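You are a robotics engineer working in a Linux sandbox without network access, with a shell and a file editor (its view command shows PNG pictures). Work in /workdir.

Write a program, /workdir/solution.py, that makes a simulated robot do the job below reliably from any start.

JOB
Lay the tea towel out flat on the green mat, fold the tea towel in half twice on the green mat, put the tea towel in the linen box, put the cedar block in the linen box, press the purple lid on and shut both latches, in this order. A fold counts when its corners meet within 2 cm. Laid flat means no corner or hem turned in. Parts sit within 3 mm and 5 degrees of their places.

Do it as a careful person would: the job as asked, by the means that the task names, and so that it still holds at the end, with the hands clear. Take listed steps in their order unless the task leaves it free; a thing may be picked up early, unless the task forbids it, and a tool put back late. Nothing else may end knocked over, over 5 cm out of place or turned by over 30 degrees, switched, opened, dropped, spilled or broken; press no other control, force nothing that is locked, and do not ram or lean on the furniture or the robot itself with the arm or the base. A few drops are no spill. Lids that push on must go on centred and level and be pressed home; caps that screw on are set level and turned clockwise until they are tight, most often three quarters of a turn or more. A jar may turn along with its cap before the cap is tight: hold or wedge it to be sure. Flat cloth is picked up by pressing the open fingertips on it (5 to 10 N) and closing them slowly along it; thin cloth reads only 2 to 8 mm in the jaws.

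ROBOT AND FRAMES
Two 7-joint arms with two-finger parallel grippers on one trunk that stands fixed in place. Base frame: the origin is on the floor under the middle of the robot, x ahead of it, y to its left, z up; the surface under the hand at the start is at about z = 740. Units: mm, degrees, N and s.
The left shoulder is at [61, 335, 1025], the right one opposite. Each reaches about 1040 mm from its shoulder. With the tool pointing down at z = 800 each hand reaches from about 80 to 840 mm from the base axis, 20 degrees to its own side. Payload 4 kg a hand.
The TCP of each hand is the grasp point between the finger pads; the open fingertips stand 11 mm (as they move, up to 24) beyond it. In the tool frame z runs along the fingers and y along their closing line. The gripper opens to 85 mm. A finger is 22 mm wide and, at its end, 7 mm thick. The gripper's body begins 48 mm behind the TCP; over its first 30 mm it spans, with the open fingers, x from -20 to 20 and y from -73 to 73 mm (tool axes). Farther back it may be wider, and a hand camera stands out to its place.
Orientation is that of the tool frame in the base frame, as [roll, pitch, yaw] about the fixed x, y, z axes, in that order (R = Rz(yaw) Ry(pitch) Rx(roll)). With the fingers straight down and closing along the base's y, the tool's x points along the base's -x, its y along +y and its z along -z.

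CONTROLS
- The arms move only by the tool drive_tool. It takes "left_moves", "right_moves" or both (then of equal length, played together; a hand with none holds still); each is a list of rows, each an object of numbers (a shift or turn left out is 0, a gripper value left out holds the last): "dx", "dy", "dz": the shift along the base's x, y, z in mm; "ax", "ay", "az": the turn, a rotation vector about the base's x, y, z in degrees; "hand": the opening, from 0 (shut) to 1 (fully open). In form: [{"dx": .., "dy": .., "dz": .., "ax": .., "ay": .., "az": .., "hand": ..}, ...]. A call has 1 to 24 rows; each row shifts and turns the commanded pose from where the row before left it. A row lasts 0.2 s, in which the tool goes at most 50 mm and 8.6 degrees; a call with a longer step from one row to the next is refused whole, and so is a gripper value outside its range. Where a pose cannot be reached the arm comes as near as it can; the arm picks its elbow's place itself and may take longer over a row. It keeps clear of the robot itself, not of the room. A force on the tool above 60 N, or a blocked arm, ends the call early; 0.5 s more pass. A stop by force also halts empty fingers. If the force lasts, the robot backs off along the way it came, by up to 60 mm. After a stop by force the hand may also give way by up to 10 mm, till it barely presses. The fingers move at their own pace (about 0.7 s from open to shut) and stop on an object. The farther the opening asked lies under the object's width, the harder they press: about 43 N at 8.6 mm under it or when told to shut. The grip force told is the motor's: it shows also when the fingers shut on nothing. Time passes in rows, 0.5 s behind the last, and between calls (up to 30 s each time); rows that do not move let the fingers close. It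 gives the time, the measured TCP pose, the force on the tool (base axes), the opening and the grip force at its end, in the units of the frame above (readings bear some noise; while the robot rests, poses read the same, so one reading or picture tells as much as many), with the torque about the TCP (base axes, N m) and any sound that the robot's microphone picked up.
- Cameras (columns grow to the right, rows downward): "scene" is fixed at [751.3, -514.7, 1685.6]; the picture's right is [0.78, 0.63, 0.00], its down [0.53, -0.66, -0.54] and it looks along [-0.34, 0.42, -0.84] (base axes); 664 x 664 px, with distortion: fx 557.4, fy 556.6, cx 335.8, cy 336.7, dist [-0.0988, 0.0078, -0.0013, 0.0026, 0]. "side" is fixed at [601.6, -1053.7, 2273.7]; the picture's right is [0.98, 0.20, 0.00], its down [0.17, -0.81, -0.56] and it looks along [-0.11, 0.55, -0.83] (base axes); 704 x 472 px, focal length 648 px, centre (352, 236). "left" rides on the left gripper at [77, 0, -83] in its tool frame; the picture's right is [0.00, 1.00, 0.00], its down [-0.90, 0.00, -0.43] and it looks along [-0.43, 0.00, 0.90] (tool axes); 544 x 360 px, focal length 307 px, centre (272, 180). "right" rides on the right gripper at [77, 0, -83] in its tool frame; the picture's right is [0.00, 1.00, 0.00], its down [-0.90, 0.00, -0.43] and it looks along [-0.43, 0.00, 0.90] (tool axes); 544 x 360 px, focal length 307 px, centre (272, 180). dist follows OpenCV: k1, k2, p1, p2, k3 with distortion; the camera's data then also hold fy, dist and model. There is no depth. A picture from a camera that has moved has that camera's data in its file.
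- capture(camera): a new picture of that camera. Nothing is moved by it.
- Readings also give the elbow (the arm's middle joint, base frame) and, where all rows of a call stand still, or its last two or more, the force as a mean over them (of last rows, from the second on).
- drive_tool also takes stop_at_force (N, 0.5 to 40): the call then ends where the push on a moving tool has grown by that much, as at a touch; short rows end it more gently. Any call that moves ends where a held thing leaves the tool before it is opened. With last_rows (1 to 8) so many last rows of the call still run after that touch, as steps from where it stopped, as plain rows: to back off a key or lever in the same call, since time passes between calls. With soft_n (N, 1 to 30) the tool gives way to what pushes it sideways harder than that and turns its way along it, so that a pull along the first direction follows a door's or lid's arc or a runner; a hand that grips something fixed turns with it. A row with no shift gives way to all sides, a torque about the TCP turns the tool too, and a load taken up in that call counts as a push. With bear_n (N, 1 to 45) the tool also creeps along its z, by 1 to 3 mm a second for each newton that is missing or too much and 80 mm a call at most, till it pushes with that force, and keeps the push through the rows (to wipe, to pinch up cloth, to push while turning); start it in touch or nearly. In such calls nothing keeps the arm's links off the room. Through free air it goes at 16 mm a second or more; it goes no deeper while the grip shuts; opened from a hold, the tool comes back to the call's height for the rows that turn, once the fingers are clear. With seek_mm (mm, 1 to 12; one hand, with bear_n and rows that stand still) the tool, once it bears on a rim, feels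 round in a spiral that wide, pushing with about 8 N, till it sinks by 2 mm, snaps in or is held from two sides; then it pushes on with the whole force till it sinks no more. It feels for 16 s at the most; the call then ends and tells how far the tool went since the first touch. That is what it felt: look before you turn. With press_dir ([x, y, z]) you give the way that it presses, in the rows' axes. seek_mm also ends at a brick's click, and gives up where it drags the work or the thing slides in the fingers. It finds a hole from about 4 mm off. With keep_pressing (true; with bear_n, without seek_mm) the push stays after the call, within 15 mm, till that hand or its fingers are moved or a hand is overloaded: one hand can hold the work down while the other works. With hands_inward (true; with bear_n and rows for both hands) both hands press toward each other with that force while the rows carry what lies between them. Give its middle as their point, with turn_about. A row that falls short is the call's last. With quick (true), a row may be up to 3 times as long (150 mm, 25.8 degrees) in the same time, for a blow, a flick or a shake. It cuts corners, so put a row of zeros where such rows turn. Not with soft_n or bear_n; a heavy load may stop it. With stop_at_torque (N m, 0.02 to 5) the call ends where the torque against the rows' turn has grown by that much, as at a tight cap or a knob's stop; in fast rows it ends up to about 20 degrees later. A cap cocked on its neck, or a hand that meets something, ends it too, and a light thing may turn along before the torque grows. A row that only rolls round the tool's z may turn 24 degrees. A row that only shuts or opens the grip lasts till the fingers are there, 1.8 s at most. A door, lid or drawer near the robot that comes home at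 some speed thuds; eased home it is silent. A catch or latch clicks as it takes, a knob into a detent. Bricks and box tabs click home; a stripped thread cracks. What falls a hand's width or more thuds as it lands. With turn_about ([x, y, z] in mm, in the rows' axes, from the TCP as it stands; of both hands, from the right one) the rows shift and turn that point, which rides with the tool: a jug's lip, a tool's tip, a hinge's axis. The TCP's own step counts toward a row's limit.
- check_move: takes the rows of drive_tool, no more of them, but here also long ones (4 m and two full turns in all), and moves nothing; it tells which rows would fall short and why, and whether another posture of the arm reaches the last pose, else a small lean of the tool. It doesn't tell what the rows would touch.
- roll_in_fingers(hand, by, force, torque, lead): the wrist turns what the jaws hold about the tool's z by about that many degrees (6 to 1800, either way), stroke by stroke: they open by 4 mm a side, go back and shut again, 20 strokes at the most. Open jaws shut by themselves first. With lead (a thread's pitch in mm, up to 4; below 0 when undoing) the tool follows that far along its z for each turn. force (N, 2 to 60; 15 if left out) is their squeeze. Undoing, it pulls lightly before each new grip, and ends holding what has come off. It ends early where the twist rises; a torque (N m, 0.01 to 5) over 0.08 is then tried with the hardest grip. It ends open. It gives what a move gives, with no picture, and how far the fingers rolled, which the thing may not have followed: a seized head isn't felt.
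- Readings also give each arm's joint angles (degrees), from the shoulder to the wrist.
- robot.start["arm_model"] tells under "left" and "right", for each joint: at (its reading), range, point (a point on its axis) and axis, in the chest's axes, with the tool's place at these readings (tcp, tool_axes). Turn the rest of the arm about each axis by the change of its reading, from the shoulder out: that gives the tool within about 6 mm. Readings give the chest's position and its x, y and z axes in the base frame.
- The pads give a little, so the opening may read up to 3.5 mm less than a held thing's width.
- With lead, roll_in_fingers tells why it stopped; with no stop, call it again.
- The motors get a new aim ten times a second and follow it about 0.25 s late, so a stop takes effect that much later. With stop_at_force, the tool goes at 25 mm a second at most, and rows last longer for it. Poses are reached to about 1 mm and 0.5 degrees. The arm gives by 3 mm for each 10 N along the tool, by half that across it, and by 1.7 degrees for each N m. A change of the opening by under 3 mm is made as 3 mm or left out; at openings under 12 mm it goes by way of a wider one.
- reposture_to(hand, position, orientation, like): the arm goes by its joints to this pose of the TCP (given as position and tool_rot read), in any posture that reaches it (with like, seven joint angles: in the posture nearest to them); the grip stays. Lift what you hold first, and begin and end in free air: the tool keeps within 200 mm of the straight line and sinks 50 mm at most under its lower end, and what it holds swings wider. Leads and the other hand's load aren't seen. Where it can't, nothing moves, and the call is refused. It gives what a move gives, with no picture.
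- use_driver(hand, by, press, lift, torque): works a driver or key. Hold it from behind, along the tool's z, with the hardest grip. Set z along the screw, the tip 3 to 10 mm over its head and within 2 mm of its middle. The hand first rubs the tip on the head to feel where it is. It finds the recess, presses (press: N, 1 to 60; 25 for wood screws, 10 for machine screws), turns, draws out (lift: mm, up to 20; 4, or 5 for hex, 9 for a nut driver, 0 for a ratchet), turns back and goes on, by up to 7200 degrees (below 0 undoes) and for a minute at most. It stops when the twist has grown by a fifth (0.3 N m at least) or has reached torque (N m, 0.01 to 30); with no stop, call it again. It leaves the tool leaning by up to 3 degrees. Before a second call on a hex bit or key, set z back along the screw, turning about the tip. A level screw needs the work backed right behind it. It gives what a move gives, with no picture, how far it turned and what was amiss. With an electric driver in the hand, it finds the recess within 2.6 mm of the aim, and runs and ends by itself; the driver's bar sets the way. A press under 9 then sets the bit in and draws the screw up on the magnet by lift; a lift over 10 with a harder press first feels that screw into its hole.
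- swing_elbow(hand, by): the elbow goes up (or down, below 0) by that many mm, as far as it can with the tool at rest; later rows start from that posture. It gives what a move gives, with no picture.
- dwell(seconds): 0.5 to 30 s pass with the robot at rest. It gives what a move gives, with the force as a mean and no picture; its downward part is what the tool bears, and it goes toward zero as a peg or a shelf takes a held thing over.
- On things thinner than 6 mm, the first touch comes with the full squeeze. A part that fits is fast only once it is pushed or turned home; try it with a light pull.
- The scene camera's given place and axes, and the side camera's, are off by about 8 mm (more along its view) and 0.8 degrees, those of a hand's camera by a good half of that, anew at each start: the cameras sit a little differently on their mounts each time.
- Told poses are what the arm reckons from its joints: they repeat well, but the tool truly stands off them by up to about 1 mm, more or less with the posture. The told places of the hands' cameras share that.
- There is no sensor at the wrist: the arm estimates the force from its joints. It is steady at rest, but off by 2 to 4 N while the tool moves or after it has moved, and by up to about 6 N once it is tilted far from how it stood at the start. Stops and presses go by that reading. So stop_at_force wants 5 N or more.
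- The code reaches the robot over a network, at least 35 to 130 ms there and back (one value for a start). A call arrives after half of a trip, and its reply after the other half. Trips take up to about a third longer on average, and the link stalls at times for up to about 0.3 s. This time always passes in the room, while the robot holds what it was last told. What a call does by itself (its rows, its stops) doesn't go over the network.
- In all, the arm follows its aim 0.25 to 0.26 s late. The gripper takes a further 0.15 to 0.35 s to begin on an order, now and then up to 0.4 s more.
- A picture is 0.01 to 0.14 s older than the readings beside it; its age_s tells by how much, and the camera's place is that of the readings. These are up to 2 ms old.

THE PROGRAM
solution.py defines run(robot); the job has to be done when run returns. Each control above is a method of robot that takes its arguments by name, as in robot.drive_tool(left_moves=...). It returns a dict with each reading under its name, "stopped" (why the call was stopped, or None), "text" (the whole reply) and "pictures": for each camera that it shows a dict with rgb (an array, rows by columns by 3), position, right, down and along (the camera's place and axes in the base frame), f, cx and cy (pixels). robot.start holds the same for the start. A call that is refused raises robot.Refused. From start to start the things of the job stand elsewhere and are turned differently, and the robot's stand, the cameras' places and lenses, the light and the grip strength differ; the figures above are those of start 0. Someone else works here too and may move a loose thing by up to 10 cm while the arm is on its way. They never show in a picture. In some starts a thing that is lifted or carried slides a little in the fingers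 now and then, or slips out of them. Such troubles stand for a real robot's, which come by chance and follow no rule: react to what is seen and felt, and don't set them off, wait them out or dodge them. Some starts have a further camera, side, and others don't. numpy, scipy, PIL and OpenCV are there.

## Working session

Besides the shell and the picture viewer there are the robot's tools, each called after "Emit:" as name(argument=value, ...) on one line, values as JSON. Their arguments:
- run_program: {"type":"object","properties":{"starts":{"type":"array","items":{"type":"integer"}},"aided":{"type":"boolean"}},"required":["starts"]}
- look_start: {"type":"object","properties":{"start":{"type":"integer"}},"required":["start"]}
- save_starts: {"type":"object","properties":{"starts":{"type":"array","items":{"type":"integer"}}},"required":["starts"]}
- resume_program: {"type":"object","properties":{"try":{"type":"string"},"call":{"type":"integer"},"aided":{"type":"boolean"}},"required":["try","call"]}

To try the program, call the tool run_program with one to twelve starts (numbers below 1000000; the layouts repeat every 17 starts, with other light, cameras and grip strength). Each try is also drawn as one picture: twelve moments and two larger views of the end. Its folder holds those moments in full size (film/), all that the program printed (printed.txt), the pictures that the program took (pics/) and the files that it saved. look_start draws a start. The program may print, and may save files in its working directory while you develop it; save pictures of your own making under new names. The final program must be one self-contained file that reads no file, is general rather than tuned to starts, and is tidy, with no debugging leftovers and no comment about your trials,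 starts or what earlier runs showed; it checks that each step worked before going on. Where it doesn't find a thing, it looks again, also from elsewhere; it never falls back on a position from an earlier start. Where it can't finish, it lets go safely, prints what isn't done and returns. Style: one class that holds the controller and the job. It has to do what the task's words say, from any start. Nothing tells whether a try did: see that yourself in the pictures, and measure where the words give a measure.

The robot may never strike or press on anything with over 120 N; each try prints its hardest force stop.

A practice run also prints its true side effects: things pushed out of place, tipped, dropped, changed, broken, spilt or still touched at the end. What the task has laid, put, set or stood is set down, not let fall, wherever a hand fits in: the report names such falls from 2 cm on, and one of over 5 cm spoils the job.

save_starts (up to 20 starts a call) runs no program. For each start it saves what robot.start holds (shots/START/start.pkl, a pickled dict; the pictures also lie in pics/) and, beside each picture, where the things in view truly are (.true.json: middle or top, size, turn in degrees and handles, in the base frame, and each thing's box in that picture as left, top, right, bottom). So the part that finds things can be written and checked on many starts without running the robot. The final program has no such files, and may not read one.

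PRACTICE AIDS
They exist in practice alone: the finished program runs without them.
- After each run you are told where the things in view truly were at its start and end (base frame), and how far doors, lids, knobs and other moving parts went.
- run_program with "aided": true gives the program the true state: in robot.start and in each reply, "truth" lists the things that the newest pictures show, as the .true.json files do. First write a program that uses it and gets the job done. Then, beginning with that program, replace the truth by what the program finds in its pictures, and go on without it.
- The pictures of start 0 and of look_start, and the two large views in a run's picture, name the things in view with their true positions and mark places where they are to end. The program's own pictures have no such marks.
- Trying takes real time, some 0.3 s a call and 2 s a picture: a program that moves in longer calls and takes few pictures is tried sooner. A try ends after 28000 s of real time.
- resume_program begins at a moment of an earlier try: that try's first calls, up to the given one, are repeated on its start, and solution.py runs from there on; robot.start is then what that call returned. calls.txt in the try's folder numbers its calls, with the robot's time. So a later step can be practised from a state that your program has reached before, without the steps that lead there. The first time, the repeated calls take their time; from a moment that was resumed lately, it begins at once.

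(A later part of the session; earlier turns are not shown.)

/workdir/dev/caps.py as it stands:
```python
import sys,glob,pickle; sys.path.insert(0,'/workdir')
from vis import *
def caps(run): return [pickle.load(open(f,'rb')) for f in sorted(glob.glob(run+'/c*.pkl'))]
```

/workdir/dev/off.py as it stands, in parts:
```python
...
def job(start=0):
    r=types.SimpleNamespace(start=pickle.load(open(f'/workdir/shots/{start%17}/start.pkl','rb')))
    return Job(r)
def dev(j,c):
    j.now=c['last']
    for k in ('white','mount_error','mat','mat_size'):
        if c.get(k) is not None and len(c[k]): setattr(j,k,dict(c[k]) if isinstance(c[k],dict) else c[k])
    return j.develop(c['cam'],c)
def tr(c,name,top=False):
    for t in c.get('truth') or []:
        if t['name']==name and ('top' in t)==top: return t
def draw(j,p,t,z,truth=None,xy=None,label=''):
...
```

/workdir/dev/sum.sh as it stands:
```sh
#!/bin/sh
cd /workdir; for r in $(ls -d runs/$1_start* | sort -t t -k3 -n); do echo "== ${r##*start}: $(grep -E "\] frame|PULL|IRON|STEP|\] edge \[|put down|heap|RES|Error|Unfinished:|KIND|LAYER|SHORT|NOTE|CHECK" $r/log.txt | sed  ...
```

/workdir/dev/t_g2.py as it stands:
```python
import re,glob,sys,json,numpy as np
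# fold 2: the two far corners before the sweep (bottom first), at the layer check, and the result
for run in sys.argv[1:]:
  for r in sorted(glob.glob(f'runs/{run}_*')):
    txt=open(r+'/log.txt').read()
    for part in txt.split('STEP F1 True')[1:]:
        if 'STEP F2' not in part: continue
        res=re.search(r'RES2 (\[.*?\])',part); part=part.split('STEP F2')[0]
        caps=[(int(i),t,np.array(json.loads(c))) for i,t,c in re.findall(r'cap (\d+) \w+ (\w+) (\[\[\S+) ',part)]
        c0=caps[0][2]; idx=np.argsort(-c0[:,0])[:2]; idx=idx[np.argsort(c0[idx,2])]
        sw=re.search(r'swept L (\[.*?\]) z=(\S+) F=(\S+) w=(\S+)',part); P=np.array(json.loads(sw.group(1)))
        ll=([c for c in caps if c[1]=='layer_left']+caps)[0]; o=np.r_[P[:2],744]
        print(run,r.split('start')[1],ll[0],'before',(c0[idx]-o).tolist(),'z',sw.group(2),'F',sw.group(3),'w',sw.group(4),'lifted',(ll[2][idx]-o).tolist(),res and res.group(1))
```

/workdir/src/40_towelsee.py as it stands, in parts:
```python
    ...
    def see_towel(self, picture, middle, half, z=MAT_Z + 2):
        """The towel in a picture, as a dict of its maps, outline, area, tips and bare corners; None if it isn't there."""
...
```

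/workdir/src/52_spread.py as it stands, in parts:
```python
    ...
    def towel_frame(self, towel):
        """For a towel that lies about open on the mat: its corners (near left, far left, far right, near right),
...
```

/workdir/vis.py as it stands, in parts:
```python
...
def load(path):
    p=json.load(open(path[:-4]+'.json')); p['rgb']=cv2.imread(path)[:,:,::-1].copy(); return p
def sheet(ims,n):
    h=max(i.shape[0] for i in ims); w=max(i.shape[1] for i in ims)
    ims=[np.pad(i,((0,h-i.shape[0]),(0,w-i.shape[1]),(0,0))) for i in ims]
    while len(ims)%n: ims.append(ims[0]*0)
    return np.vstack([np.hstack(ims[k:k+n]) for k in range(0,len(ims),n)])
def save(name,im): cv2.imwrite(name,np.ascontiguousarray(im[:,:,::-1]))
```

```bash
cd /workdir && python3 dev/t_g2.py 054 055 056 059 | cut -c1-220; grep -n "SWEEP_WIDTH" src_055/00_head.py src_056/00_head.py dev/e5[0-3].py | cut -c1-200; ls dev | tr '\n' ' '
```

```text
054 48 25 before [[31, 10, 0], [35, 12, 1]] z 768.4 F [2.6,0.2,8.1] w 2.9 lifted [[31, 10, 0], [35, 12, 1]] [87.0, 15.5, 4.1, 96.2, 96.2]
054 51 40 before [[36, 7, 0], [26, 9, 11]] z 768.7 F [3.2,4.3,7.3] w 3.3 lifted [[36, 7, 0], [26, 9, 11]] [8.2, 12.7, 10.3, 18.1, 20.4]
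054 53 31 before [[34, 6, 1], [33, 10, 2]] z 768.7 F [6.7,-1.0,8.2] w 5.5 lifted [[34, 6, 1], [33, 10, 2]] [1.7, 3.3, 7.5, 9.8, 9.9]
054 54 31 before [[23, 10, 1], [37, 4, 4]] z 767.8 F [1.3,1.4,8.7] w 10.8 lifted [[23, 10, 1], [37, 4, 4]] [6.8, 18.5, 14.2, 19.1, 21.5]
054 55 33 before [[33, 10, 0], [29, 6, 0]] z 768.9 F [5.4,0.6,7.8] w 3.2 lifted [[33, 10, 0], [29, 6, 0]] [26.3, 8.1, 15.5, 34.0, 34.0]
054 57 31 before [[36, 7, 0], [27, 9, 1]] z 768.8 F [-1.4,-0.5,9.0] w 3.1 lifted [[36, 7, 0], [27, 9, 1]] [4.9, 20.7, 23.2, 11.9, 23.2]
054 58 25 before [[33, 9, 0], [37, 12, 1]] z 769.0 F [1.0,0.3,9.2] w 2.4 lifted [[33, 9, 0], [37, 12, 1]] [126.1, 10.7, 40.4, 164.5, 164.5]
055 60 39 before [[36, 7, 0], [29, 9, 2]] z 770.5 F [1.5,-0.2,10.5] w 7.2 lifted [[-35, 8, 53], [-34, 5, 78]] [1.4, 0.0, 7.3, 6.1, 7.3]
055 61 36 before [[33, 6, 6], [29, 12, 10]] z 768.5 F [4.3,1.5,8.3] w 6.5 lifted [[-41, 8, 66], [-38, 10, 89]] [4.5, 9.2, 5.0, 4.0, 9.2]
055 63 35 before [[33, 11, 0], [36, 13, 5]] z 769.4 F [3.7,-0.3,8.9] w 2.8 lifted [[-10, -13, 46], [-38, 11, 84]] [17.1, 2.2, 5.7, 14.3, 17.1]
055 64 31 before [[37, 11, 2], [33, 10, 12]] z 768.8 F [2.1,1.5,8.2] w 3.6 lifted [[-41, 8, 56], [-40, -3, 73]] [7.6, 2.8, 10.4, 7.8, 10.4]
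055 67 27 before [[33, 10, 3], [35, 11, 7]] z 769.3 F [3.6,-1.1,8.1] w 3.2 lifted [[-39, 10, 57], [-38, 14, 58]] [36.0, 6.4, 2.8, 38.6, 38.6]
056 1 27 before [[33, 7, 7], [32, 12, 8]] z 768.8 F [4.2,1.8,8.3] w 3.7 lifted [[-40, 6, 65], [-40, -7, 68]] [4.2, 10.5, 19.2, 10.1, 19.2]
056 10 31 before [[34, 7, 4], [37, 12, 7]] z 768.8 F [3.2,3.7,7.1] w 6.0 lifted [[-40, 4, 59], [-38, 2, 83]] [26.1, 9.9, 37.1, 19.3, 37.1]
056 16 27 before [[35, 6, 0], [34, 10, 1]] z 768.7 F [3.7,-1.2,7.7] w 6.1 lifted [[-40, 5, 56], [-39, 10, 59]] [3.0, 8.8, 13.3, 18.8, 18.8]
056 3 31 before [[33, 6, 0], [34, 9, 9]] z 768.9 F [3.4,-0.3,8.8] w 3.2 lifted [[-41, 5, 55], [-39, 8, 87]] [34.4, 8.1, 30.2, 22.9, 34.4]
056 56 40 before [[34, 6, 8], [36, 11, 14]] z 768.3 F [4.7,-0.1,7.8] w 10.5 lifted [[19, -36, 3], [-38, 9, 78]] [161.8, 4.2, 8.6, 156.1, 161.8]
056 6 28 before [[36, 4, 0], [31, 5, 2]] z 769.0 F [1.1,-0.7,8.8] w 6.0 lifted [[-40, 4, 55], [-38, -5, 72]] [3.0, 9.4, 13.9, 22.8, 22.8]
056 68 37 before [[36, 7, 0], [16, 4, 17]] z 769.0 F [1.4,5.1,9.5] w 3.2 lifted [[-40, 3, 55], [-39, 1, 86]] [2.2, 21.2, 8.5, 21.3, 21.4]
059 1 28 before [[34, 6, 17], [36, -13, 20]] z 768.6 F [4.2,-2.0,7.0] w 2.8 lifted [[-38, 0, 87], [-38, -7, 85]] [6.2, 5.4, 9.9, 14.9, 14.9]
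059 12 29 before [[35, 6, 0], [28, 7, 16]] z 768.8 F [3.0,7.8,10.2] w 7.6 lifted [[-40, 4, 56], [-37, 3, 89]] [5.9, 10.2, 10.7, 12.4, 12.4]
059 14 34 before [[29, 8, 2], [34, 9, 9]] z 768.7 F [4.1,-1.6,7.8] w 8.4 lifted [[21, -43, 1], [-41, 7, 63]] [172.0, 11.0, 17.9, 163.2, 172.0]
059 2 27 before [[35, 8, 4], [29, 10, 6]] z 769.4 F [-0.2,4.5,8.1] w 8.4 lifted [[-28, 0, 54], [-34, 5, 83]] [2.2, 153.4, 7.1, 152.4, 153.4]
059 22 37 before [[36, 6, 0], [32, 6, 2]] z 768.7 F [3.7,-0.6,7.9] w 6.1 lifted [[-39, 7, 56], [-36, 3, 85]] [3.7, 5.8, 9.6, 14.6, 14.6]
059 3 28 before [[34, 8, 0], [31, 7, 2]] z 769.2 F [4.7,0.8,8.5] w 6.7 lifted [[-42, 7, 55], [-41, 7, 60]] [4.1, 3.2, 9.9, 12.2, 12.2]
059 33 29 before [[37, 7, 3], [33, 9, 4]] z 768.8 F [4.0,-0.9,7.9] w 3.6 lifted [[-40, 9, 58], [-39, 9, 60]] [2.8, 3.3, 10.4, 12.1, 12.7]
059 5 33 before [[28, 8, 4], [33, 11, 5]] z 768.7 F [4.8,-0.9,8.4] w 2.3 lifted [[27, -19, 4], [-43, 8, 54]] [152.1, 9.4, 66.2, 206.3, 206.3]
059 7 28 before [[35, 6, 4], [29, 10, 5]] z 769.3 F [4.2,-0.4,9.8] w 3.4 lifted [[-42, 7, 57], [-42, 10, 58]] [5.2, 12.1, 7.9, 17.3, 17.3]
059 8 28 before [[36, 6, 0], [32, 8, 1]] z 768.7 F [-0.3,3.1,8.6] w 6.5 lifted [[-40, 4, 54], [-40, 5, 60]] [4.4, 2.4, 13.1, 16.4, 16.4]
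src_056/00_head.py:23:TOWEL_SIZE, PINCH_WIDTH, SWEEP_WIDTH = np.array([392.0, 275.0]), 44.0, 48.0
base.py caps.py col.py devjob.py e1.py e10.py e11.py e12.py e13.py e14.py e15.py e16.py e17.py e18.py e19.py e2.py e20.py e21.py e22.py e23.py e24.py e25.py e26.py e27.py e28.py e29.py e3.py e30.py e31.py e33.py e34.py e35.py e36.py e4.py e40.py e41.py e42.py e43.py e44.py e45.py e46.py e47.py e47_.py e48.py e48_.py e49.py e49_.py e5.py e50.py e50_.py e51.py e51_.py e54.py e56.py e57.py e58.py e59.py e7.py e8.py e9.py lib10.py lib11.py lib8.py lib9.py mkst.py mock.py off.py old_50_towel.txt sh.py st.py st2.txt sum.sh t1.py t2.py t_act.py t_c3.py t_caps.py t_corner.py t_f.py t_fr.py t_g2.py t_h2.py t_heap.py t_lid.py t_mat.py t_things.py t_turn.py tv.py 
```

```bash
cd /workdir && for s in 9 11; do echo "== $s"; grep -E "look_at_mat|TURN|PULL|IRON|swept|taut|LAYER|STEP|sprung" runs/059_start$s/log.txt | sed -E 's/ j=\[[^]]*\]//g; s/^\[([0-9]+)s [0-9]+r\] /\1 /; s/ z=[0-9.]+//g; s/ g=[0-9]+//g; s/ F=\[[^]]*\]//g' | cut -c1-150 | head -48; done
```

```text
== 9
23 STEP done find the mat a
88 taut L [242,176,1057,145,0,0] w=2.3 R [240,-177,1058,-90,0,0] w=2.3 in row 6 (right hand): the force
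127 taut L [241,125,1086,180,0,0] w=2.3 R [240,-165,1085,-180,0,0] w=2.3 in row 4 (left hand): the force 
135 cap 16 scene sprung [[519,152,762],[500,-191,746],[324,-206,744],[350,187,751]] 0.8 768.0
141 cap 17 left look_at_mat [[521,151,768],[498,-195,746],[324,-206,744],[350,187,751]] 0.8 773.0
141 TURN -1 [([350.0, 189.0], 0.4), ([326.0, -205.0], 0.43)]
154 swept L [385,172,768,84,3,0] w=2.3 R [362,-192,768,-89,3,0] w=2.3 
161 taut L [241,164,1057,90,0,0] w=2.3 R [241,-205,1057,-90,0,0] w=2.3 in row 4 (right hand): the force
170 cap 20 scene sprung [[245,177,744],[248,-217,744],[523,-211,750],[517,175,744]] 1.0 751.0
176 cap 21 left look_at_mat [[245,177,744],[248,-217,744],[518,-211,758],[517,175,744]] 1.0 758.0
176 PULL -1 [-131.5, 183.2] [-131.0, -149.3] [-16.0, 0.0] [-16.5, 0.0]
192 cap 22 left look_at_mat [[245,177,745],[234,-215,744],[503,-219,757],[518,170,744]] 1.0 757.0
192 TURN -1 [([260.0, 179.0], 0.0), ([261.0, -217.0], 0.0)]
204 swept L [298,166,769,89,3,0] w=2.9 R [299,-206,769,-91,3,0] w=2.9 
210 taut L [240,170,1058,90,0,0] w=2.9 R [240,-209,1058,-90,0,0] w=2.3 
218 cap 25 scene sprung [[475,178,745],[453,-217,746],[283,-229,744],[273,164,754]] 0.8 761.0
223 cap 26 left look_at_mat [[475,178,745],[453,-217,746],[283,-229,744],[273,164,754]] 0.8 761.0
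223 TURN -1 [([272.0, 167.0], 0.4), ([282.0, -228.0], 0.42)]
236 swept L [310,155,768,90,3,0] w=2.3 R [320,-216,768,-90,3,0] w=2.9 
242 taut L [242,162,1057,90,0,0] w=2.0 R [240,-201,1057,-90,0,0] w=2.9 in row 3 (right hand): the force
251 cap 29 scene sprung [[241,178,744],[252,-220,744],[520,-208,745],[518,165,744]] 1.0 761.0
257 cap 30 left look_at_mat [[241,178,744],[252,-220,744],[517,-208,757],[518,165,744]] 1.0 760.0
257 TURN -1 [([262.0, 178.0], 0.0), ([263.0, -220.0], 0.0)]
269 swept L [301,166,769,90,3,0] w=2.9 R [290,-206,768,-90,3,-4] w=2.9 
275 taut L [241,170,1057,90,0,0] w=2.9 R [240,-210,1057,-90,0,0] w=2.9 
283 cap 33 scene sprung [[474,177,750],[472,-215,746],[247,-211,744],[269,182,754]] 0.9 760.0
289 cap 34 left look_at_mat [[474,177,750],[472,-215,746],[247,-211,744],[269,182,754]] 0.9 760.0
289 TURN -1 [([269.0, 186.0], 0.4), ([265.0, -211.0], 0.0)]
301 swept L [306,170,768,84,3,0] w=2.9 R [304,-201,769,-92,2,0] w=2.9 
307 taut L [242,162,1057,90,0,0] w=2.9 R [240,-201,1057,-90,0,0] w=2.9 in row 3 (left hand): the force 
315 cap 37 scene sprung [[274,186,744],[280,-206,744],[467,-216,748],[546,154,752]] 0.9 767.0
320 cap 38 left look_at_mat [[277,188,744],[279,-204,744],[467,-217,748],[500,156,770]] 0.9 770.0
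320 TURN -1 [([278.0, 188.0], 0.41), ([277.0, -213.0], 0.25)]
333 swept L [314,174,768,90,3,0] w=4.3 R [313,-194,768,-80,3,1] w=2.9 
339 taut L [241,165,1057,90,0,0] w=3.2 R [240,-206,1057,-90,0,0] w=2.3 in row 4 (left hand): the force 
348 cap 41 scene sprung [[540,162,744],[524,-193,745],[286,-234,744],[270,156,762]] 0.9 768.0
355 cap 42 left look_at_mat [[513,160,775],[519,-197,749],[286,-234,745],[270,156,762]] 0.9 775.0
431 taut L [241,172,1058,90,0,0] w=2.9 R [241,-172,1058,-145,0,0] w=2.3 in row 9 (right hand): the force
483 taut L [241,127,1086,135,0,0] w=2.0 R [240,-168,1085,-180,0,0] w=2.3 in row 4 (left hand): the force 
492 cap 47 scene sprung [[329,193,744],[339,-180,744],[521,-200,749],[501,154,767]] 0.8 775.0
499 cap 48 left look_at_mat [[329,193,744],[339,-180,744],[517,-202,749],[501,154,766]] 0.8 775.0
== 11
24 STEP done find the mat a
100 taut L [340,270,1057,160,0,0] w=2.3 R [340,-170,1056,-90,0,0] w=2.0 
137 taut L [341,185,1085,195,0,0] w=2.3 R [340,-123,1085,-136,0,0] w=2.0 in row 5 (left hand): the force 
147 cap 15 scene sprung [[606,185,746],[633,-129,752],[439,-184,746],[430,205,752]] 0.8 764.0
153 cap 16 left look_at_mat [[604,187,745],[634,-126,759],[439,-184,746],[430,205,752]] 0.8 769.0
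153 TURN -1 [([425.0, 209.0], 0.0), ([437.0, -184.0], 0.33)]
167 swept L [467,191,768,86,3,-1] w=2.3 R [472,-166,768,-80,3,1] w=2.3 
174 taut L [340,218,1056,90,0,0] w=2.3 R [341,-158,1056,-90,0,0] w=2.3 in row 5 (right hand): the force
182 cap 19 scene sprung [[342,229,745],[360,-146,767],[620,-163,747],[619,223,744]] 1.0 767.0
189 cap 20 left look_at_mat [[342,229,745],[360,-146,767],[616,-163,755],[619,223,744]] 1.0 767.0
189 IRON right [356.4, -164.9] 8.2
206 cap 21 left look_at_mat [[342,229,745],[351,-156,764],[616,-163,755],[619,223,744]] 1.0 764.0
206 STEP FLAT
232 taut L [620,224,977,180,0,0] w=2.3 R [364,225,976,-180,0,0] w=2.3 in row 3 (right hand): the force
242 STEP F1 True
245 cap 25 left look_at_mat [[336,93,745],[353,108,744],[628,103,744],[613,104,746]] 0.5 766.0
303 taut L [641,270,1057,215,0,0] w=2.3 R [641,-171,1057,-90,0,0] w=1.6 
339 taut L [341,182,1085,180,0,0] w=2.3 R [343,-122,1085,-180,0,0] w=2.3 in row 4 (right hand): the force
347 cap 31 scene sprung [[405,198,749],[392,-118,744],[626,-151,744],[598,181,744]] 0.8 778.0
353 cap 32 left look_at_mat [[405,198,749],[392,-118,744],[624,-156,744],[598,181,744]] 0.8 778.0
353 TURN -1 [([367.0, 196.0], 0.0), ([356.0, -137.0], 0.0)]
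366 swept L [409,183,768,91,4,0] w=2.3 R [395,-124,769,-89,3,0] w=7.0 
372 taut L [342,198,1057,90,0,0] w=2.3 R [340,-138,1057,-90,0,0] w=4.3 in row 6 (right hand): the force
382 cap 35 scene sprung [[604,210,744],[606,-136,746],[364,-140,755],[340,187,759]] 0.9 759.0
388 cap 36 left look_at_mat [[604,210,744],[603,-131,754],[364,-140,754],[340,187,759]] 0.9 762.0
388 TURN -1 [([331.0, 188.0], 0.0), ([361.0, -171.0], 0.0)]
401 swept L [370,179,768,95,3,0] w=2.0 R [398,-155,769,-85,3,0] w=3.1 
407 taut L [340,203,1056,90,0,0] w=1.6 R [340,-142,1056,-90,0,0] w=3.1 in row 5 (left hand): the force 
416 cap 39 scene sprung [[344,208,744],[357,-123,744],[629,-111,744],[621,201,745]] 0.9 753.0
422 cap 40 left look_at_mat [[344,208,744],[357,-123,744],[629,-111,744],[621,201,745]] 0.9 760.0
422 TURN -1 [([343.0, 209.0], 0.0), ([354.0, -156.0], 0.0)]
436 swept L [383,194,768,90,3,0] w=2.3 R [392,-142,769,-88,3,0] w=2.7 
442 taut L [342,201,1056,90,0,0] w=2.3 R [340,-140,1057,-90,0,0] w=2.7 in row 4 (right hand): the force
450 cap 43 scene sprung [[619,209,748],[621,-151,758],[377,-133,753],[344,192,748]] 0.9 766.0
457 cap 44 left look_at_mat [[619,209,751],[626,-135,774],[375,-135,753],[344,192,748]] 0.9 774.0
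457 TURN -1 [([343.0, 200.0], 0.0), ([372.0, -169.0], 0.0)]
472 swept L [383,188,768,100,3,0] w=3.9 R [410,-154,768,-86,3,0] w=10.9 
479 taut L [342,206,1058,90,0,0] w=2.7 R [340,-146,1057,-90,0,0] w=2.7 in row 4 (right hand): the force
487 cap 47 scene sprung [[343,218,744],[384,-107,744],[627,-114,744],[619,212,744]] 0.9 762.0
494 cap 48 left look_at_mat [[343,218,744],[384,-107,744],[627,-114,744],[619,212,744]] 0.9 762.0
```

```bash
cd /workdir && python3 dev/t_caps.py 059 400 4 9:21,22,26,30,34,38,42 11:20,21,25,32,36,40,44,48 1:$(grep look_at_mat runs/059_start1/log.txt | sed -n 3p | sed -E 's/.*cap ([0-9]+).*/\1/')
```

```text
(no output)
```

View /workdir/v/a.png

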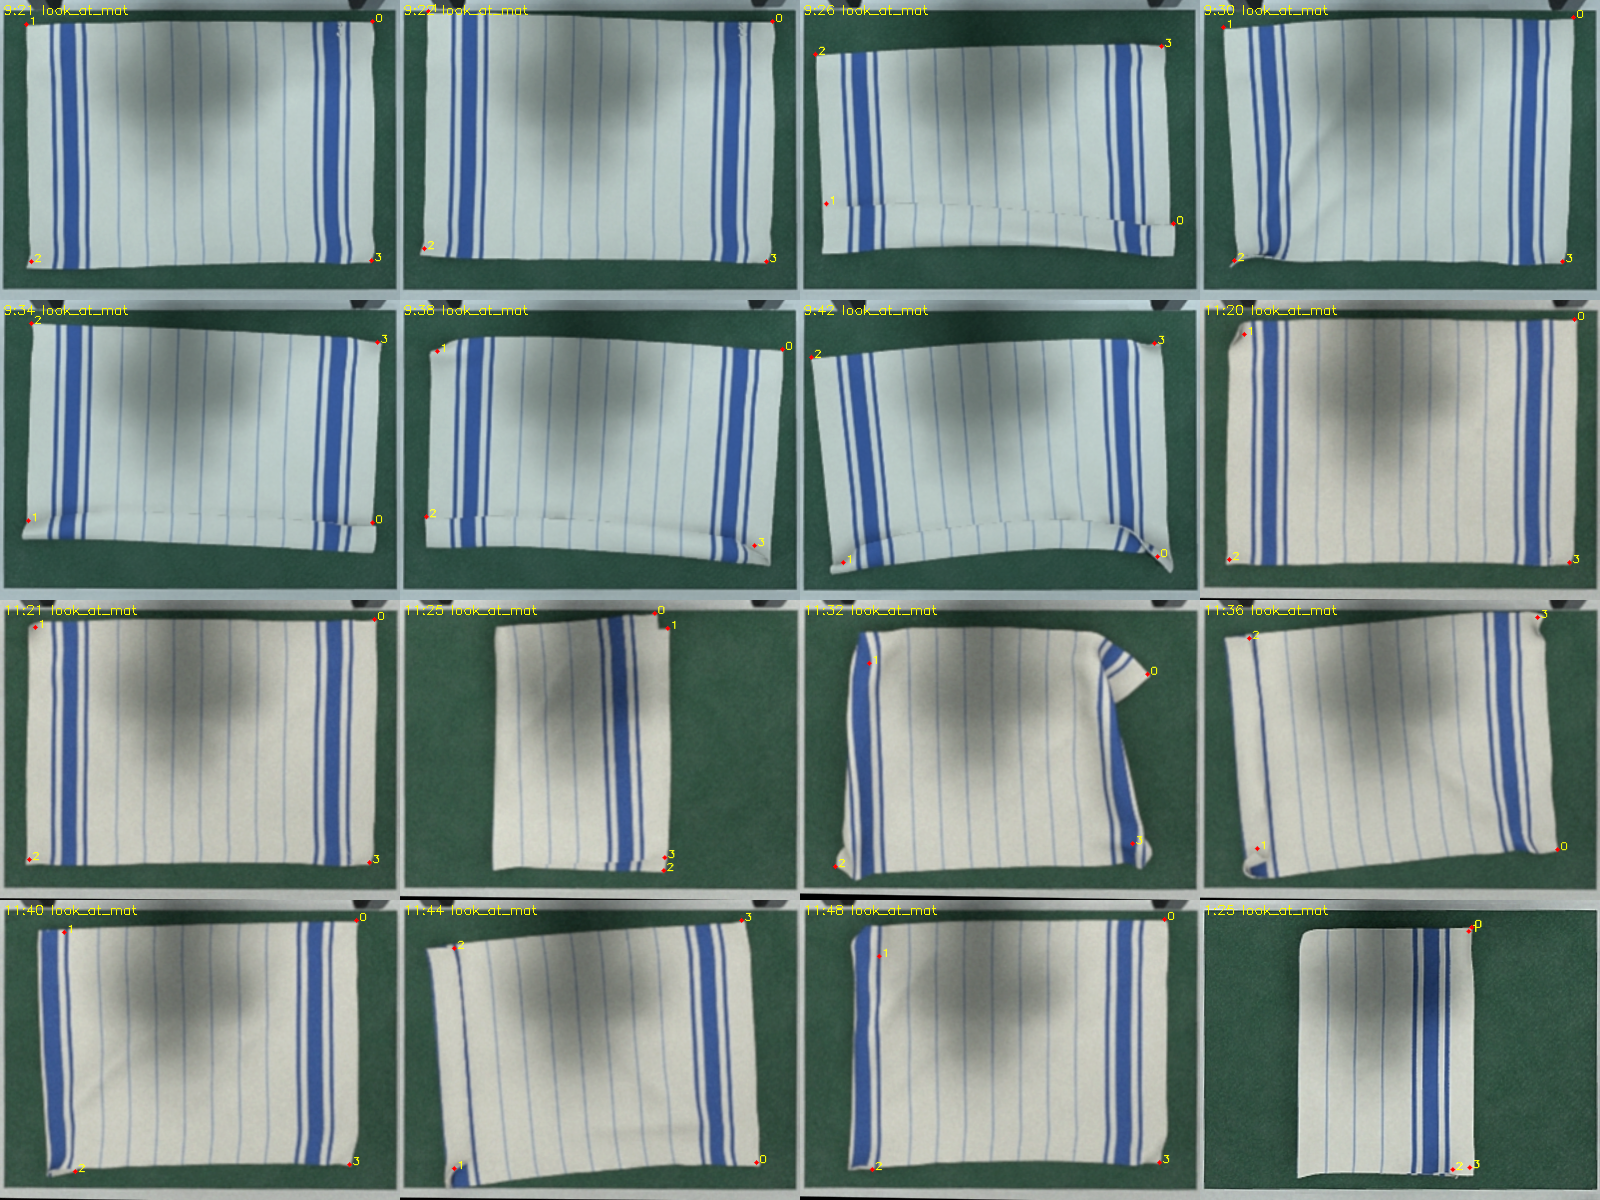

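```bash
cd /workdir && cat src/40_towelsee.py; sed -n '/STEP FLAT/,/RES1/p' runs/059_start11/log.txt | head -20 | sed -E 's/ j=\[[^]]*\]//g' | cut -c1-230; cat dev/off.py
```

```text
    # ---------------------------------------------------------------- seeing the towel

    def over_mat(self, xy, margin=0.0):
        return np.all(np.abs(self.mat_coordinates(xy)) < self.mat_size / 2 - margin, axis=-1)

    def see_towel(self, picture, middle, half, z=MAT_Z + 2):
        """The towel in a picture, as a dict of its maps, outline, area, tips and bare corners; None if it isn't there."""
        xy = self.grid(middle, half)
        tone, seen = self.sample(picture, xy, z)
        stripe = self.shows('stripe', tone) & seen
        pale = np.abs(tone[..., 1] + 0.015) < 0.135
        cloth = np.where(self.over_mat(xy, 4), pale, self.shows('linen', cv2.GaussianBlur(tone, (0, 0), 1.2)) | stripe) & seen
        cloth = cv2.morphologyEx(cloth.astype(np.uint8), cv2.MORPH_CLOSE, cv2.getStructuringElement(cv2.MORPH_ELLIPSE, (9, 9)))
        parts = [part for part in self.blobs(cloth) if part.sum() > 3000 and (part & stripe).sum() > 150]
        if not parts:
            return None
        cloth = ndimage.binary_fill_holes(parts[0])
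        outline = max(cv2.findContours(cloth.astype(np.uint8), cv2.RETR_EXTERNAL, cv2.CHAIN_APPROX_NONE)[0], key=len)[:, 0, ::-1]
        seen[[0, -1]] = seen[:, [0, -1]] = False
        to_stripe = ndimage.distance_transform_edt(~ndimage.binary_opening(stripe & cloth, np.ones((2, 2))))
        towel = dict(xy=xy, tone=tone, cloth=cloth, area=float(cloth.sum()), middle=xy[cloth].mean(0), outline=xy[tuple(outline.T)],
                     to_stripe=to_stripe[tuple(outline.T)], hidden=ndimage.distance_transform_edt(seen)[tuple(outline.T)] < 4)
        towel['tips'] = self.tips(towel)
        towel['corners'] = self.see_corners(picture, middle, half, z)
        return towel

    def tips(self, towel):
        """The sharp points of the outline, best first. Each has its place, the way into the cloth
        and a score that is high where it looks like a corner: white, at a hem's width from the stripes."""
        line = ndimage.gaussian_filter1d(towel['outline'], 1.5, axis=0, mode='wrap')
        run = np.r_[0, np.cumsum(np.linalg.norm(np.diff(line, axis=0, append=line[:1]), axis=1))]

        def along(distance):
            return np.column_stack([np.interp(run[:-1] + distance, run[:-1], line[:, k], period=run[-1]) for k in (0, 1)])

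        ahead, behind = along(24) - line, along(-24) - line
        turning = np.sign(np.sum(line[:, 0] * np.roll(line[:, 1], -1) - line[:, 1] * np.roll(line[:, 0], -1)))
        angle = np.degrees(turning * (np.arctan2(*behind.T[::-1]) - np.arctan2(*ahead.T[::-1]))) % 360
        sharpest = (angle == ndimage.minimum_filter1d(angle, 31, mode='wrap')) & (angle < 148) & ~towel['hidden']
        found = []
        for k in np.flatnonzero(sharpest):
            score = np.interp(angle[k], (100, 140), (1, 0)) * np.interp(towel['to_stripe'][k], (5, 20, 33, 50), (0.3, 1, 1, 0.1))
            found.append(dict(place=line[k], inward=unit(unit(ahead[k]) + unit(behind[k])), score=score))
        return sorted(found, key=lambda tip: -tip['score'])

    def see_corners(self, picture, middle, half, z):
        """The corners that lie flat and bare, best first. Each has its place, the ways of its long and its short
        edge, and a score. They are told by their pattern: a square of linen, and the stripes that end beside it."""
        xy = self.grid(middle, half)
        tone, seen = self.sample(picture, xy, z)
        warm, green = tone[..., 0], tone[..., 1]
        to_stripe = ndimage.distance_transform_edt(~ndimage.binary_opening(self.shows('stripe', tone) & seen, np.ones((2, 2))))
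        maps = np.dstack([np.clip(warm, -0.04, 0.13), np.clip((-warm - np.abs(green)) / 0.45, 0, 1), seen])
        maps = cv2.GaussianBlur(maps.astype(np.float32), (0, 0), 1.3)

        def match(places, angle, turn):
            def mean(longs, shorts):
                offsets = np.array([toward(angle) * u + toward(angle + turn) * v for u in longs for v in shorts])
                at = (places[:, None] + offsets - xy[0, 0])[..., ::-1].astype(np.float32)
                return cv2.remap(maps, at, None, cv2.INTER_LINEAR).mean(1).T

            hem, bars = (4, 10, 16, 22), (29, 41, 45, 49)
            strips = np.array([[mean([depth], hem), mean(hem, [depth])] for depth in (11, 3, -3, -11)])
            steps = (strips[:2, :, 0].min(0) - strips[2:, :, 0].max(0)) * (strips[2, :, 2] > 0.9)
            stripes = mean(bars, (5, 11, 17))[1] - mean(bars[:3], [-8])[1] - 2 * mean((8, 19), (5, 17))[1]
            return (8 * steps.min(0) + 2 * steps.mean(0)) * np.maximum(stripes, 0) / (1 + self.over_mat(places, -5))

        def best_fits(places, angles, turns):
            ways = list(itertools.product(angles, turns))
            scores = np.array([match(places, *way) for way in ways])
            return scores.max(0), [ways[k] for k in scores.argmax(0)]

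        places, found = xy[::3, ::3][np.abs(to_stripe[::3, ::3] - 28) < 10], []
        if len(places):
            scores, ways = best_fits(places, range(0, 360, 10), (90, -90))
            while scores.max() > 0.12 and len(found) < 5:
                k = scores.argmax()
                near = self.grid(places[k], (3, 3), 0.5).reshape(-1, 2)
                fine, fine_ways = best_fits(near, ways[k][0] + np.arange(-8, 9, 2), ways[k][1:])
                angle, turn = fine_ways[fine.argmax()]
                found.append(dict(place=near[fine.argmax()], long=toward(angle), short=toward(angle + turn), score=fine.max()))
                scores[np.linalg.norm(places - places[k], axis=1) < 25] = 0
        return sorted((corner for corner in found if corner['score'] > 0.2), key=lambda corner: -corner['score'])

    def middle_line(self, towel, near, angle, reach=120):
        """A point on the thin line that runs through `near` or close by, and the line's heading."""
        warm = np.clip(towel['tone'][..., 0], -0.4, 0.2)
        depth = ((cv2.GaussianBlur(warm, (0, 0), 4) - warm) * ndimage.binary_erosion(towel['cloth'], iterations=6)).astype(np.float32)

        def strength(shift, turn):
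            points = near + np.array([[x, shift] for x in range(-reach, reach + 1, 3)]) @ turn2(angle + turn).T
            return ndimage.map_coordinates(depth, (points - towel['xy'][0, 0]).T, order=1).sum()

        shift, turn = max(itertools.product(np.arange(-15, 15.1, 0.5), np.arange(-8, 8.1, 0.5)), key=lambda fit: strength(*fit))
        return near + toward(angle + turn + 90) * shift, angle + turn

    @staticmethod
    def cloth_ends(towel, point, angle):
        """Where a line through the point leaves the cloth, backward and forward."""
        points = point + np.arange(-300, 300, 0.5)[:, None] * toward(angle)
        inside = points[ndimage.map_coordinates(towel['cloth'].astype(float), (points - towel['xy'][0, 0]).T, order=1) > 0.5]
        return inside[[0, -1]] if len(inside) else np.array([point, point])

    def spot_towel(self, picture, near=None):
        """The middle of the blue stripes that lie between pale cloth, or None."""
        xy = self.grid(self.mat[:2] + [150, 0], (380, 520), 2) if near is None else self.grid(near[:2], (220, 220), 2)
        tone, seen = self.sample(picture, xy, TABLE_Z + 20)
        pale = (np.abs(tone[..., 0]) < 0.2) & (np.abs(tone[..., 1]) < 0.08) & (tone[..., 2] > -1) & seen
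        between = ndimage.binary_closing(pale, np.ones((5, 5)), iterations=6)
        stripes = self.shows('stripe', tone) & between
        votes = cv2.GaussianBlur(stripes.astype(np.float32), (0, 0), 35)
        if votes.max() < 0.012:
            return None
        points = xy[stripes & (np.linalg.norm(xy - xy[np.unravel_index(votes.argmax(), votes.shape)], axis=-1) < 210)]
        return np.percentile(points, [5, 95], axis=0).mean(0)

[206s 570r] STEP FLAT
[216s 578r] cap 22 left look_close [[342,229,745],[351,-156,764],[616,-163,755],[619,223,744]] 1.0 764.0
[216s 579r] edge middle left [620.9, 30.0] [619.4, 30.0]
[216s 580r] cap 23 right look_close [[342,229,745],[351,-156,764],[616,-163,755],[619,223,744]] 1.0 764.0
[216s 580r] edge middle right [351.9, 32.6] [342.4, 33.1]
[226s 604r] pinched L [608,30,769,179,0,0] z=769.0 F=[-0.8,0.7,5.6] w=2.3 g=30 R [356,35,769,-180,0,0] z=768.8 F=[-1.0,-0.8,7.5] w=2.3 g=30 
[228s 607r] lifted L [607,31,780,179,0,0] z=779.7 F=[-1.8,1.8,0.5] w=2.3 g=30 R [355,34,781,-180,0,0] z=781.4 F=[0.5,-1.9,-1.3] w=2.3 g=30 
[232s 621r] taut L [620,224,977,180,0,0] z=976.7 F=[-3.9,0.5,-1.0] w=2.3 g=30 R [364,225,976,-180,0,0] z=976.1 F=[1.2,-0.6,-1.3] w=2.3 g=29 in row 3 (right hand): the force
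[232s 623r] cap 24 scene drape1 [[349,223,775],[363,207,781],[623,208,772],[624,227,773]] 0.1 968.0
[242s 653r] STEP F1 True
[245s 656r] cap 25 left look_at_mat [[336,93,745],[353,108,744],[628,103,744],[613,104,746]] 0.5 766.0
[245s 657r] RES1 [22.7, 15.2]
import sys,glob,pickle,types; sys.path.insert(0,'/workdir'); sys.path.insert(0,'/workdir/dev')
from vis import *
from caps import caps
src=''.join(open(f).read() for f in sorted(glob.glob('/workdir/src/*.py')))
ns={}; exec(compile(src,'sol','exec'),ns); globals().update({k:v for k,v in ns.items() if not k.startswith('__')})
def job(start=0):
    r=types.SimpleNamespace(start=pickle.load(open(f'/workdir/shots/{start%17}/start.pkl','rb')))
    return Job(r)
def dev(j,c):
    j.now=c['last']
    for k in ('white','mount_error','mat','mat_size'):
        if c.get(k) is not None and len(c[k]): setattr(j,k,dict(c[k]) if isinstance(c[k],dict) else c[k])
    return j.develop(c['cam'],c)
def tr(c,name,top=False):
    for t in c.get('truth') or []:
        if t['name']==name and ('top' in t)==top: return t
def draw(j,p,t,z,truth=None,xy=None,label=''):
    xy=t['xy'] if t else xy
    uv=j.project(p,np.dstack([xy,np.full(xy.shape[:2],z)])).reshape(xy.shape).astype(np.float32)
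    im=cv2.remap(p['rgb'],uv,None,cv2.INTER_LINEAR)
    o=xy[0,0]
    P=lambda q:(int(round(q[1]-o[1])),int(round(q[0]-o[0])))
    if t:
        for q,h in zip(t['outline'],t['hidden']): im[P(q)[::-1]]=(255,0,255) if h else (255,140,0)
        for k in t['tips']:
            if k['score']>.15:
                cv2.line(im,P(k['place']),P(k['place']+k['inward']*20),(255,0,0),1)
                cv2.putText(im,f"{k['score']:.1f}",P(k['place']-k['inward']*14+[4,-10]),0,.4,(255,255,0),1)
        for k in t.get('corners',[]):
            cv2.line(im,P(k['place']),P(k['place']+k['long']*45),(255,0,255),1); cv2.line(im,P(k['place']),P(k['place']+k['short']*22),(0,255,0),1)
            cv2.putText(im,f"{k['score']:.2f}",P(k['place']+(k['long']+k['short'])*14+[4,-10]),0,.4,(255,60,60),1)
    if truth:
        for i,q in enumerate(truth['own_corners']):
            cv2.circle(im,P(q),3,(0,255,255),1); cv2.putText(im,str(i),P(np.add(q[:2],[-3,3])),0,.4,(0,200,255),1)
    cv2.putText(im,label,(3,14),0,.5,(255,255,0),1)
    return im
```

```bash
cd /workdir && cat > dev/t_see.py <<'E'
import sys; sys.path.insert(0,'/workdir/dev')
from off import *
# t_see.py RUN start:cap ... : see_towel with outline
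ims=[]
for a in sys.argv[2:]:
    s,i=map(int,a.split(':')); j=job(s); c=pickle.load(open(f'runs/{sys.argv[1]}_start{s}/c{i:03d}.pkl','rb')); p=dev(j,c)
    t=j.see_towel(p,j.mat[:2],(230,290)); print(a,j.mat,j.mat_size); j.say=lambda *a:print(*[np.round(x,1) if isinstance(x,(float,np.ndarray)) else x for x in a]); j.towel_frame(t)
    ims.append(draw(j,p,t,745,tr(c,'tea towel'),label=a)); raw=c['rgb']
save('v/a.png',sheet(ims,3))
E
python3 dev/t_see.py 059 9:21 9:30 11:21
```

```text
9:21 [ 3.90752797e+02 -2.01310494e+01 -7.80027829e-02] [318.05402576 449.52829952]
frame [[263.0, 179.0], [519.0, 178.0], [524.0, -215.0], [263.0, -218.0]] dent 2.9 lack 19.0 bare [0.  3.7 4.2 0. ] share 100.5 gaps [0.  2.8 1.6 0. ]
9:30 [ 3.90752797e+02 -2.01310494e+01 -7.80027829e-02] [318.05402576 449.52829952]
frame [[262.0, 178.0], [518.0, 170.0], [524.0, -213.0], [263.0, -220.0]] dent 10.6 lack 18.4 bare [0.  3.4 0.  0. ] share 98.3 gaps [0.  3.9 0.  0.1]
11:21 [ 4.90378768e+02  3.00415615e+01 -1.71449156e-01] [318.86521803 450.24991395]
frame [[352.0, 231.0], [621.0, 226.0], [620.0, -166.0], [351.0, -166.0]] dent 2.5 lack 6.0 bare [0.  3.  3.6 0. ] share 102.5 gaps [0.1 2.2 1.  1. ]
```

View /workdir/v/a.png

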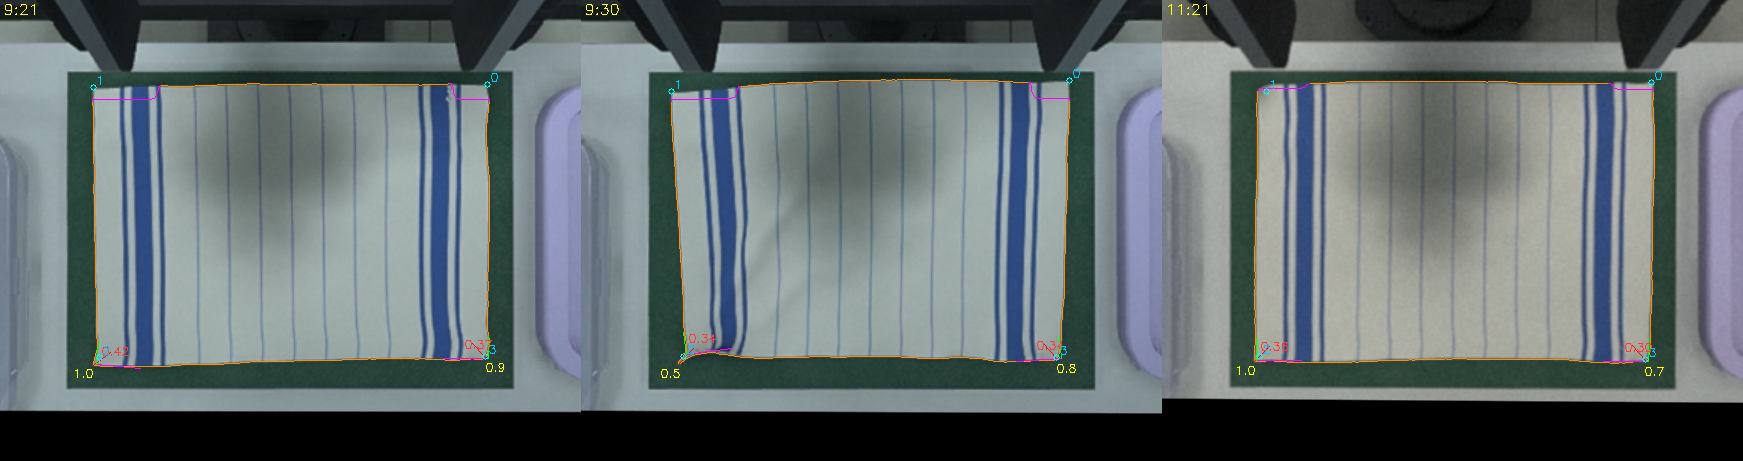

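```bash
cd /workdir && for r in runs/*; do [ -f $r/log.txt ] && n=$(grep -c '\] gripped' $r/log.txt) && [ $n -gt 0 ] && echo -n "${r#runs/}:$n/$(grep -c 'left the tool' $r/log.txt) "; done; echo; grep -h -A1 '\] gripped' runs/03[3-6]*/log.txt runs/059*/log.txt | grep -B1 'left the tool' | sed -E 's/ j=\[[^]]*\]//g' | cut -c1-130 | head -40; cat runs/059_start12/printed.txt | tail -5; ls runs/059_start12 | tr '\n' ' ' | cut -c1-300; cat src/60_things.py | sed -n 1,136p
```

```text
033_start17:2/0 033_start22:2/1 034_start17:2/0 034_start22:2/0 035_start17:12/0 035_start22:12/4 035_start25:12/0 035_start31:12/0 035_start33:10/4 036_start17:2/0 036_start22:2/0 036_start31:2/0 043_start35:2/0 059_start1:2/1 059_start12:4/2 059_start22:2/0 059_start3:2/1 059_start7:2/0 059_start8:2/0 
[352s 1077r] gripped L [440,388,774,180,0,0] z=773.7 F=[0.7,-0.6,0.6] w=26.7 g=38 
[357s 1089r] NOTE stopped in row 16 (left hand): the held thing left the tool; the commanded pose is now the measured one
--
[364s 1130r] gripped L [390,387,774,180,0,0] z=773.6 F=[-0.6,4.2,3.1] w=26.9 g=31 
[365s 1132r] NOTE stopped in row 1 (left hand): the held thing left the tool; the commanded pose is now the measured one
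--
[428s 1231r] gripped R [378,43,777,-180,0,0] z=776.9 F=[-0.1,0.0,4.6] w=26.9 g=32 
[430s 1235r] NOTE stopped in row 6 (right hand): the held thing left the tool; the commanded pose is now the measured one
--
[363s 1090r] gripped L [390,338,774,180,0,0] z=774.1 F=[-0.4,-0.2,6.3] w=26.9 g=25 
[367s 1098r] NOTE stopped in row 13 (left hand): the held thing left the tool; the commanded pose is now the measured one
The job is done.
c001.pkl c002.pkl c003.pkl c004.pkl c005.pkl c006.pkl c007.pkl c008.pkl c009.pkl c010.pkl c011.pkl c012.pkl c013.pkl c014.pkl c015.pkl c016.pkl c017.pkl c018.pkl c019.pkl c020.pkl c021.pkl c022.pkl c023.pkl c024.pkl c025.pkl c026.pkl c027.pkl c028.pkl c029.pkl c030.pkl c031.pkl c032.pkl c033.pkl c03
    # ---------------------------------------------------------------- seeing the box, the lid and the block

    def patches(self, picture, kind, z, near=None, half=230):
        """The patches of a colour on a level plane, round a place or all over the table, largest first.
        Each has its points, its area, its rectangle, and the tones that lie round it."""
        pitch = 2.0 if near is None else 0.5 if half < 120 else 1.0
        xy = self.grid((580, 0), (440, 720), pitch) if near is None else self.grid(near[:2], (half, half), pitch)
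        tone, seen = self.sample(picture, xy, z)
        found = []
        for blob in self.blobs(self.shows(kind, tone) & seen, 3 if near is None else 5):
            gap = cv2.distanceTransform((~blob).astype(np.uint8), cv2.DIST_L2, 3) * pitch
            middle, angle, size = self.rectangle(xy[blob])
            found.append(dict(points=xy[blob], area=blob.sum() * pitch ** 2, middle=middle, angle=angle, size=size,
                              around=tone[(gap > 5) & (gap < 18) & seen], whole=seen[gap < 3].all()))
        return [patch for patch in found if len(patch['around'])]

    def see_block(self, picture, near=None, half=230, z=TABLE_Z):
        """The block's x, y and heading, or None."""
        for patch in self.patches(picture, 'cedar', z + BLOCK_SIZE[2] * 0.6, near, half):
            warm = np.mean(patch['around'][:, 0] > 0.3)
            if patch['whole'] and 36 < patch['size'][0] < 76 and 800 < patch['area'] < 3300 and warm < 0.06:
                return np.r_[patch['middle'], patch['angle']]
        return None

    def see_lid(self, picture, near=None, half=260):
        """The lid's x, y and heading, roughly and from its outline, or None."""
        for patch in self.patches(picture, 'lid', TABLE_Z + 30, near, half):
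            if np.all(np.abs(patch['size'] / LID_SIZE - 1.1) < 0.35) and patch['area'] > 35000:
                return np.r_[patch['middle'], patch['angle']]
        return None

    def lid_outline(self, picture, near):
        """The rays to the edge of the lid-coloured patch that lies at a place."""
        tone = cv2.GaussianBlur(picture['tone'], (0, 0), 1) - self.white[picture['camera']]
        mask = self.shows('lid', tone)
        middle = self.project(picture, np.r_[near[:2], TABLE_Z + 40])[0]
        blobs = [blob for blob in self.blobs(mask & (picture['free'] > 0)) if blob.sum() > 8000]
        if not blobs:
            return np.zeros((0, 3))
        blob = min(blobs, key=lambda blob: norm(np.argwhere(blob).mean(0)[::-1] - middle))
        edge = max(cv2.findContours(blob.astype(np.uint8), cv2.RETR_EXTERNAL, cv2.CHAIN_APPROX_NONE)[0], key=len)[::3, 0]
        clear = cv2.erode(picture['free'] * ~self.shows('purple', tone), np.ones((9, 9), np.uint8), borderValue=0)
        return self.rays(picture, edge[clear[edge[:, 1], edge[:, 0]] > 0])

    def fit_lid(self, pictures, near):
        """The lid's pose, at the middle of its handle's top, fitted to its outline in pictures from two places."""
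        views = [(self.camera_frame(picture)[0], self.lid_outline(picture, near)) for picture in pictures]

        def misses(lid):
            axes, off = tool_axes(lid[3], lid[4:]), []
            for place, rays in views:
                start, ways = (place - lid[:3]) @ axes, rays @ axes
                over = np.array([np.abs(start[:2] + ways[:, :2] * (depth - start[2]) / ways[:, 2:])
                                 for depth in (4, HANDLE_HEIGHT)]) - np.array(LID_SIZE) / 2 + LID_ROUNDING
                outside = np.linalg.norm(np.maximum(over, 0), axis=2) + np.minimum(over.max(2), 0) - LID_ROUNDING
                off.append(outside.min(0))
            return np.concatenate(off)

        if min(len(rays) for _, rays in views) < 60:
            return None
        lid = np.r_[near[:2], TABLE_Z + 40, near[2], 0, 0]
        for scale in (10, 3, 1):
            lid = least_squares(misses, lid, loss='cauchy', f_scale=scale, x_scale='jac').x
        return lid if np.median(np.abs(misses(lid))) < 3 and norm(lid[4:]) < 40 else None

    def see_handle(self, picture, lid):
        """The lid's pose set right, in its own plane, by where its darker handle shows; None if that doesn't."""
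        xy, normal = self.grid(lid[:2], (90, 90), 0.5), tool_axes(lid[3], lid[4:])[:, 2]
        z = lid[2] - (xy - lid[:2]) @ normal[:2] / normal[2]
        tone, seen = self.sample(picture, xy, z)
        mask = self.shows('lid', tone) & seen
        if mask.sum() < 20000:
            return None
        green = cv2.GaussianBlur(tone[..., 1], (0, 0), 1)
        pale, deep = np.percentile(green[mask], [65, 6])
        for blob in self.blobs(mask & (green < pale + 0.45 * min(deep - pale, -0.15)), 7)[:1]:
            middle, _, size = self.rectangle(xy[blob])
            if np.all(np.abs(size - HANDLE_SIZE) < (16, 9)):
                turn = wrap(heading(np.linalg.eigh(np.cov(xy[blob].T))[1][:, 1]) - lid[3], 180)
                return lid + np.r_[middle - lid[:2], (lid[:2] - middle) @ normal[:2] / normal[2], turn, 0, 0]
        return None

    def see_box(self, picture, near=None, half=230):
        """The box's x, y and heading, from its two open latches, or None."""
        latches = [patch for patch in self.patches(picture, 'purple', LATCH_Z, near, half)
                   if 65 < patch['size'][0] < 118 and patch['size'][1] < 55]
        for one, two in itertools.combinations(latches, 2):
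            line = one['middle'] - two['middle']
            across = all(abs(wrap(latch['angle'] - heading(line), 180)) > 65 for latch in (one, two))
            if not across or abs(norm(line) - 2 * LATCH_REACH + 28) > 30:
                continue
            ends = []
            for latch, way in ((one, unit(line)), (two, -unit(line))):
                out, aside = (latch['points'] @ turn2(heading(way))).T
                edge = np.percentile(out, 98)
                ends.append(turn2(heading(way)) @ [edge, np.percentile(aside[out > edge - 14], [3, 97]).mean()])
            return np.r_[np.mean(ends, 0), wrap(heading(ends[0] - ends[1]), 180)]
        return None

    def look_at(self, hand, place, height, yaw=None):
        """Takes a picture of a place from above, or from as near to that as the hand reaches."""
        yaw = self.bearing(hand, place) + 180 if yaw is None else yaw
        for lower, tilt in ((0, 0), (0, -10), (40, -15), (80, -25), (0, 15), (0, 30), (0, 0)):
            pose = self.view_pose(hand, np.r_[place[:2], TABLE_Z], height - lower, yaw, tilt)
            if self.reaches(hand, pose[:3], pose[4:]):
                break
        self.go({hand: pose}, opening={hand: 0})
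        return self.shoot(hand)

    def guesses(self, name, see):
        """Where to look for a thing: where it was last seen, where the fixed cameras show it, and then everywhere."""
        if name in self.places:
            yield self.places[name]
        yield from [place for place in map(see, self.first_pictures) if place is not None][:1]
        self.go({})
        for camera in set(self.robot.start['pictures']) - set(SIDE):
            place = see(self.shoot(camera))
            if place is not None:
                yield place
        for y, x in itertools.product((350, 0, -350), (420, 700)):
            place = see(self.look_at(self.nearer_hand((x, y)), (x, y), 450))
            if place is not None:
                yield place

    def find(self, name, see, height, yaw=None):
        """Finds a thing and measures its place with a hand's camera."""
        for guess in self.guesses(name, see):
            hand = self.nearer_hand(guess)
            picture = self.look_at(hand, guess, height, yaw and yaw * SIDE[hand])
            place = see(picture, guess)
            if place is None and (guess := see(picture)) is not None:
                place = see(self.look_at(hand, guess, height, yaw and yaw * SIDE[hand]), guess)
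            if place is not None:
                self.places[name] = place
                return place
        raise Unfinished(f'the {name} was not found')
```

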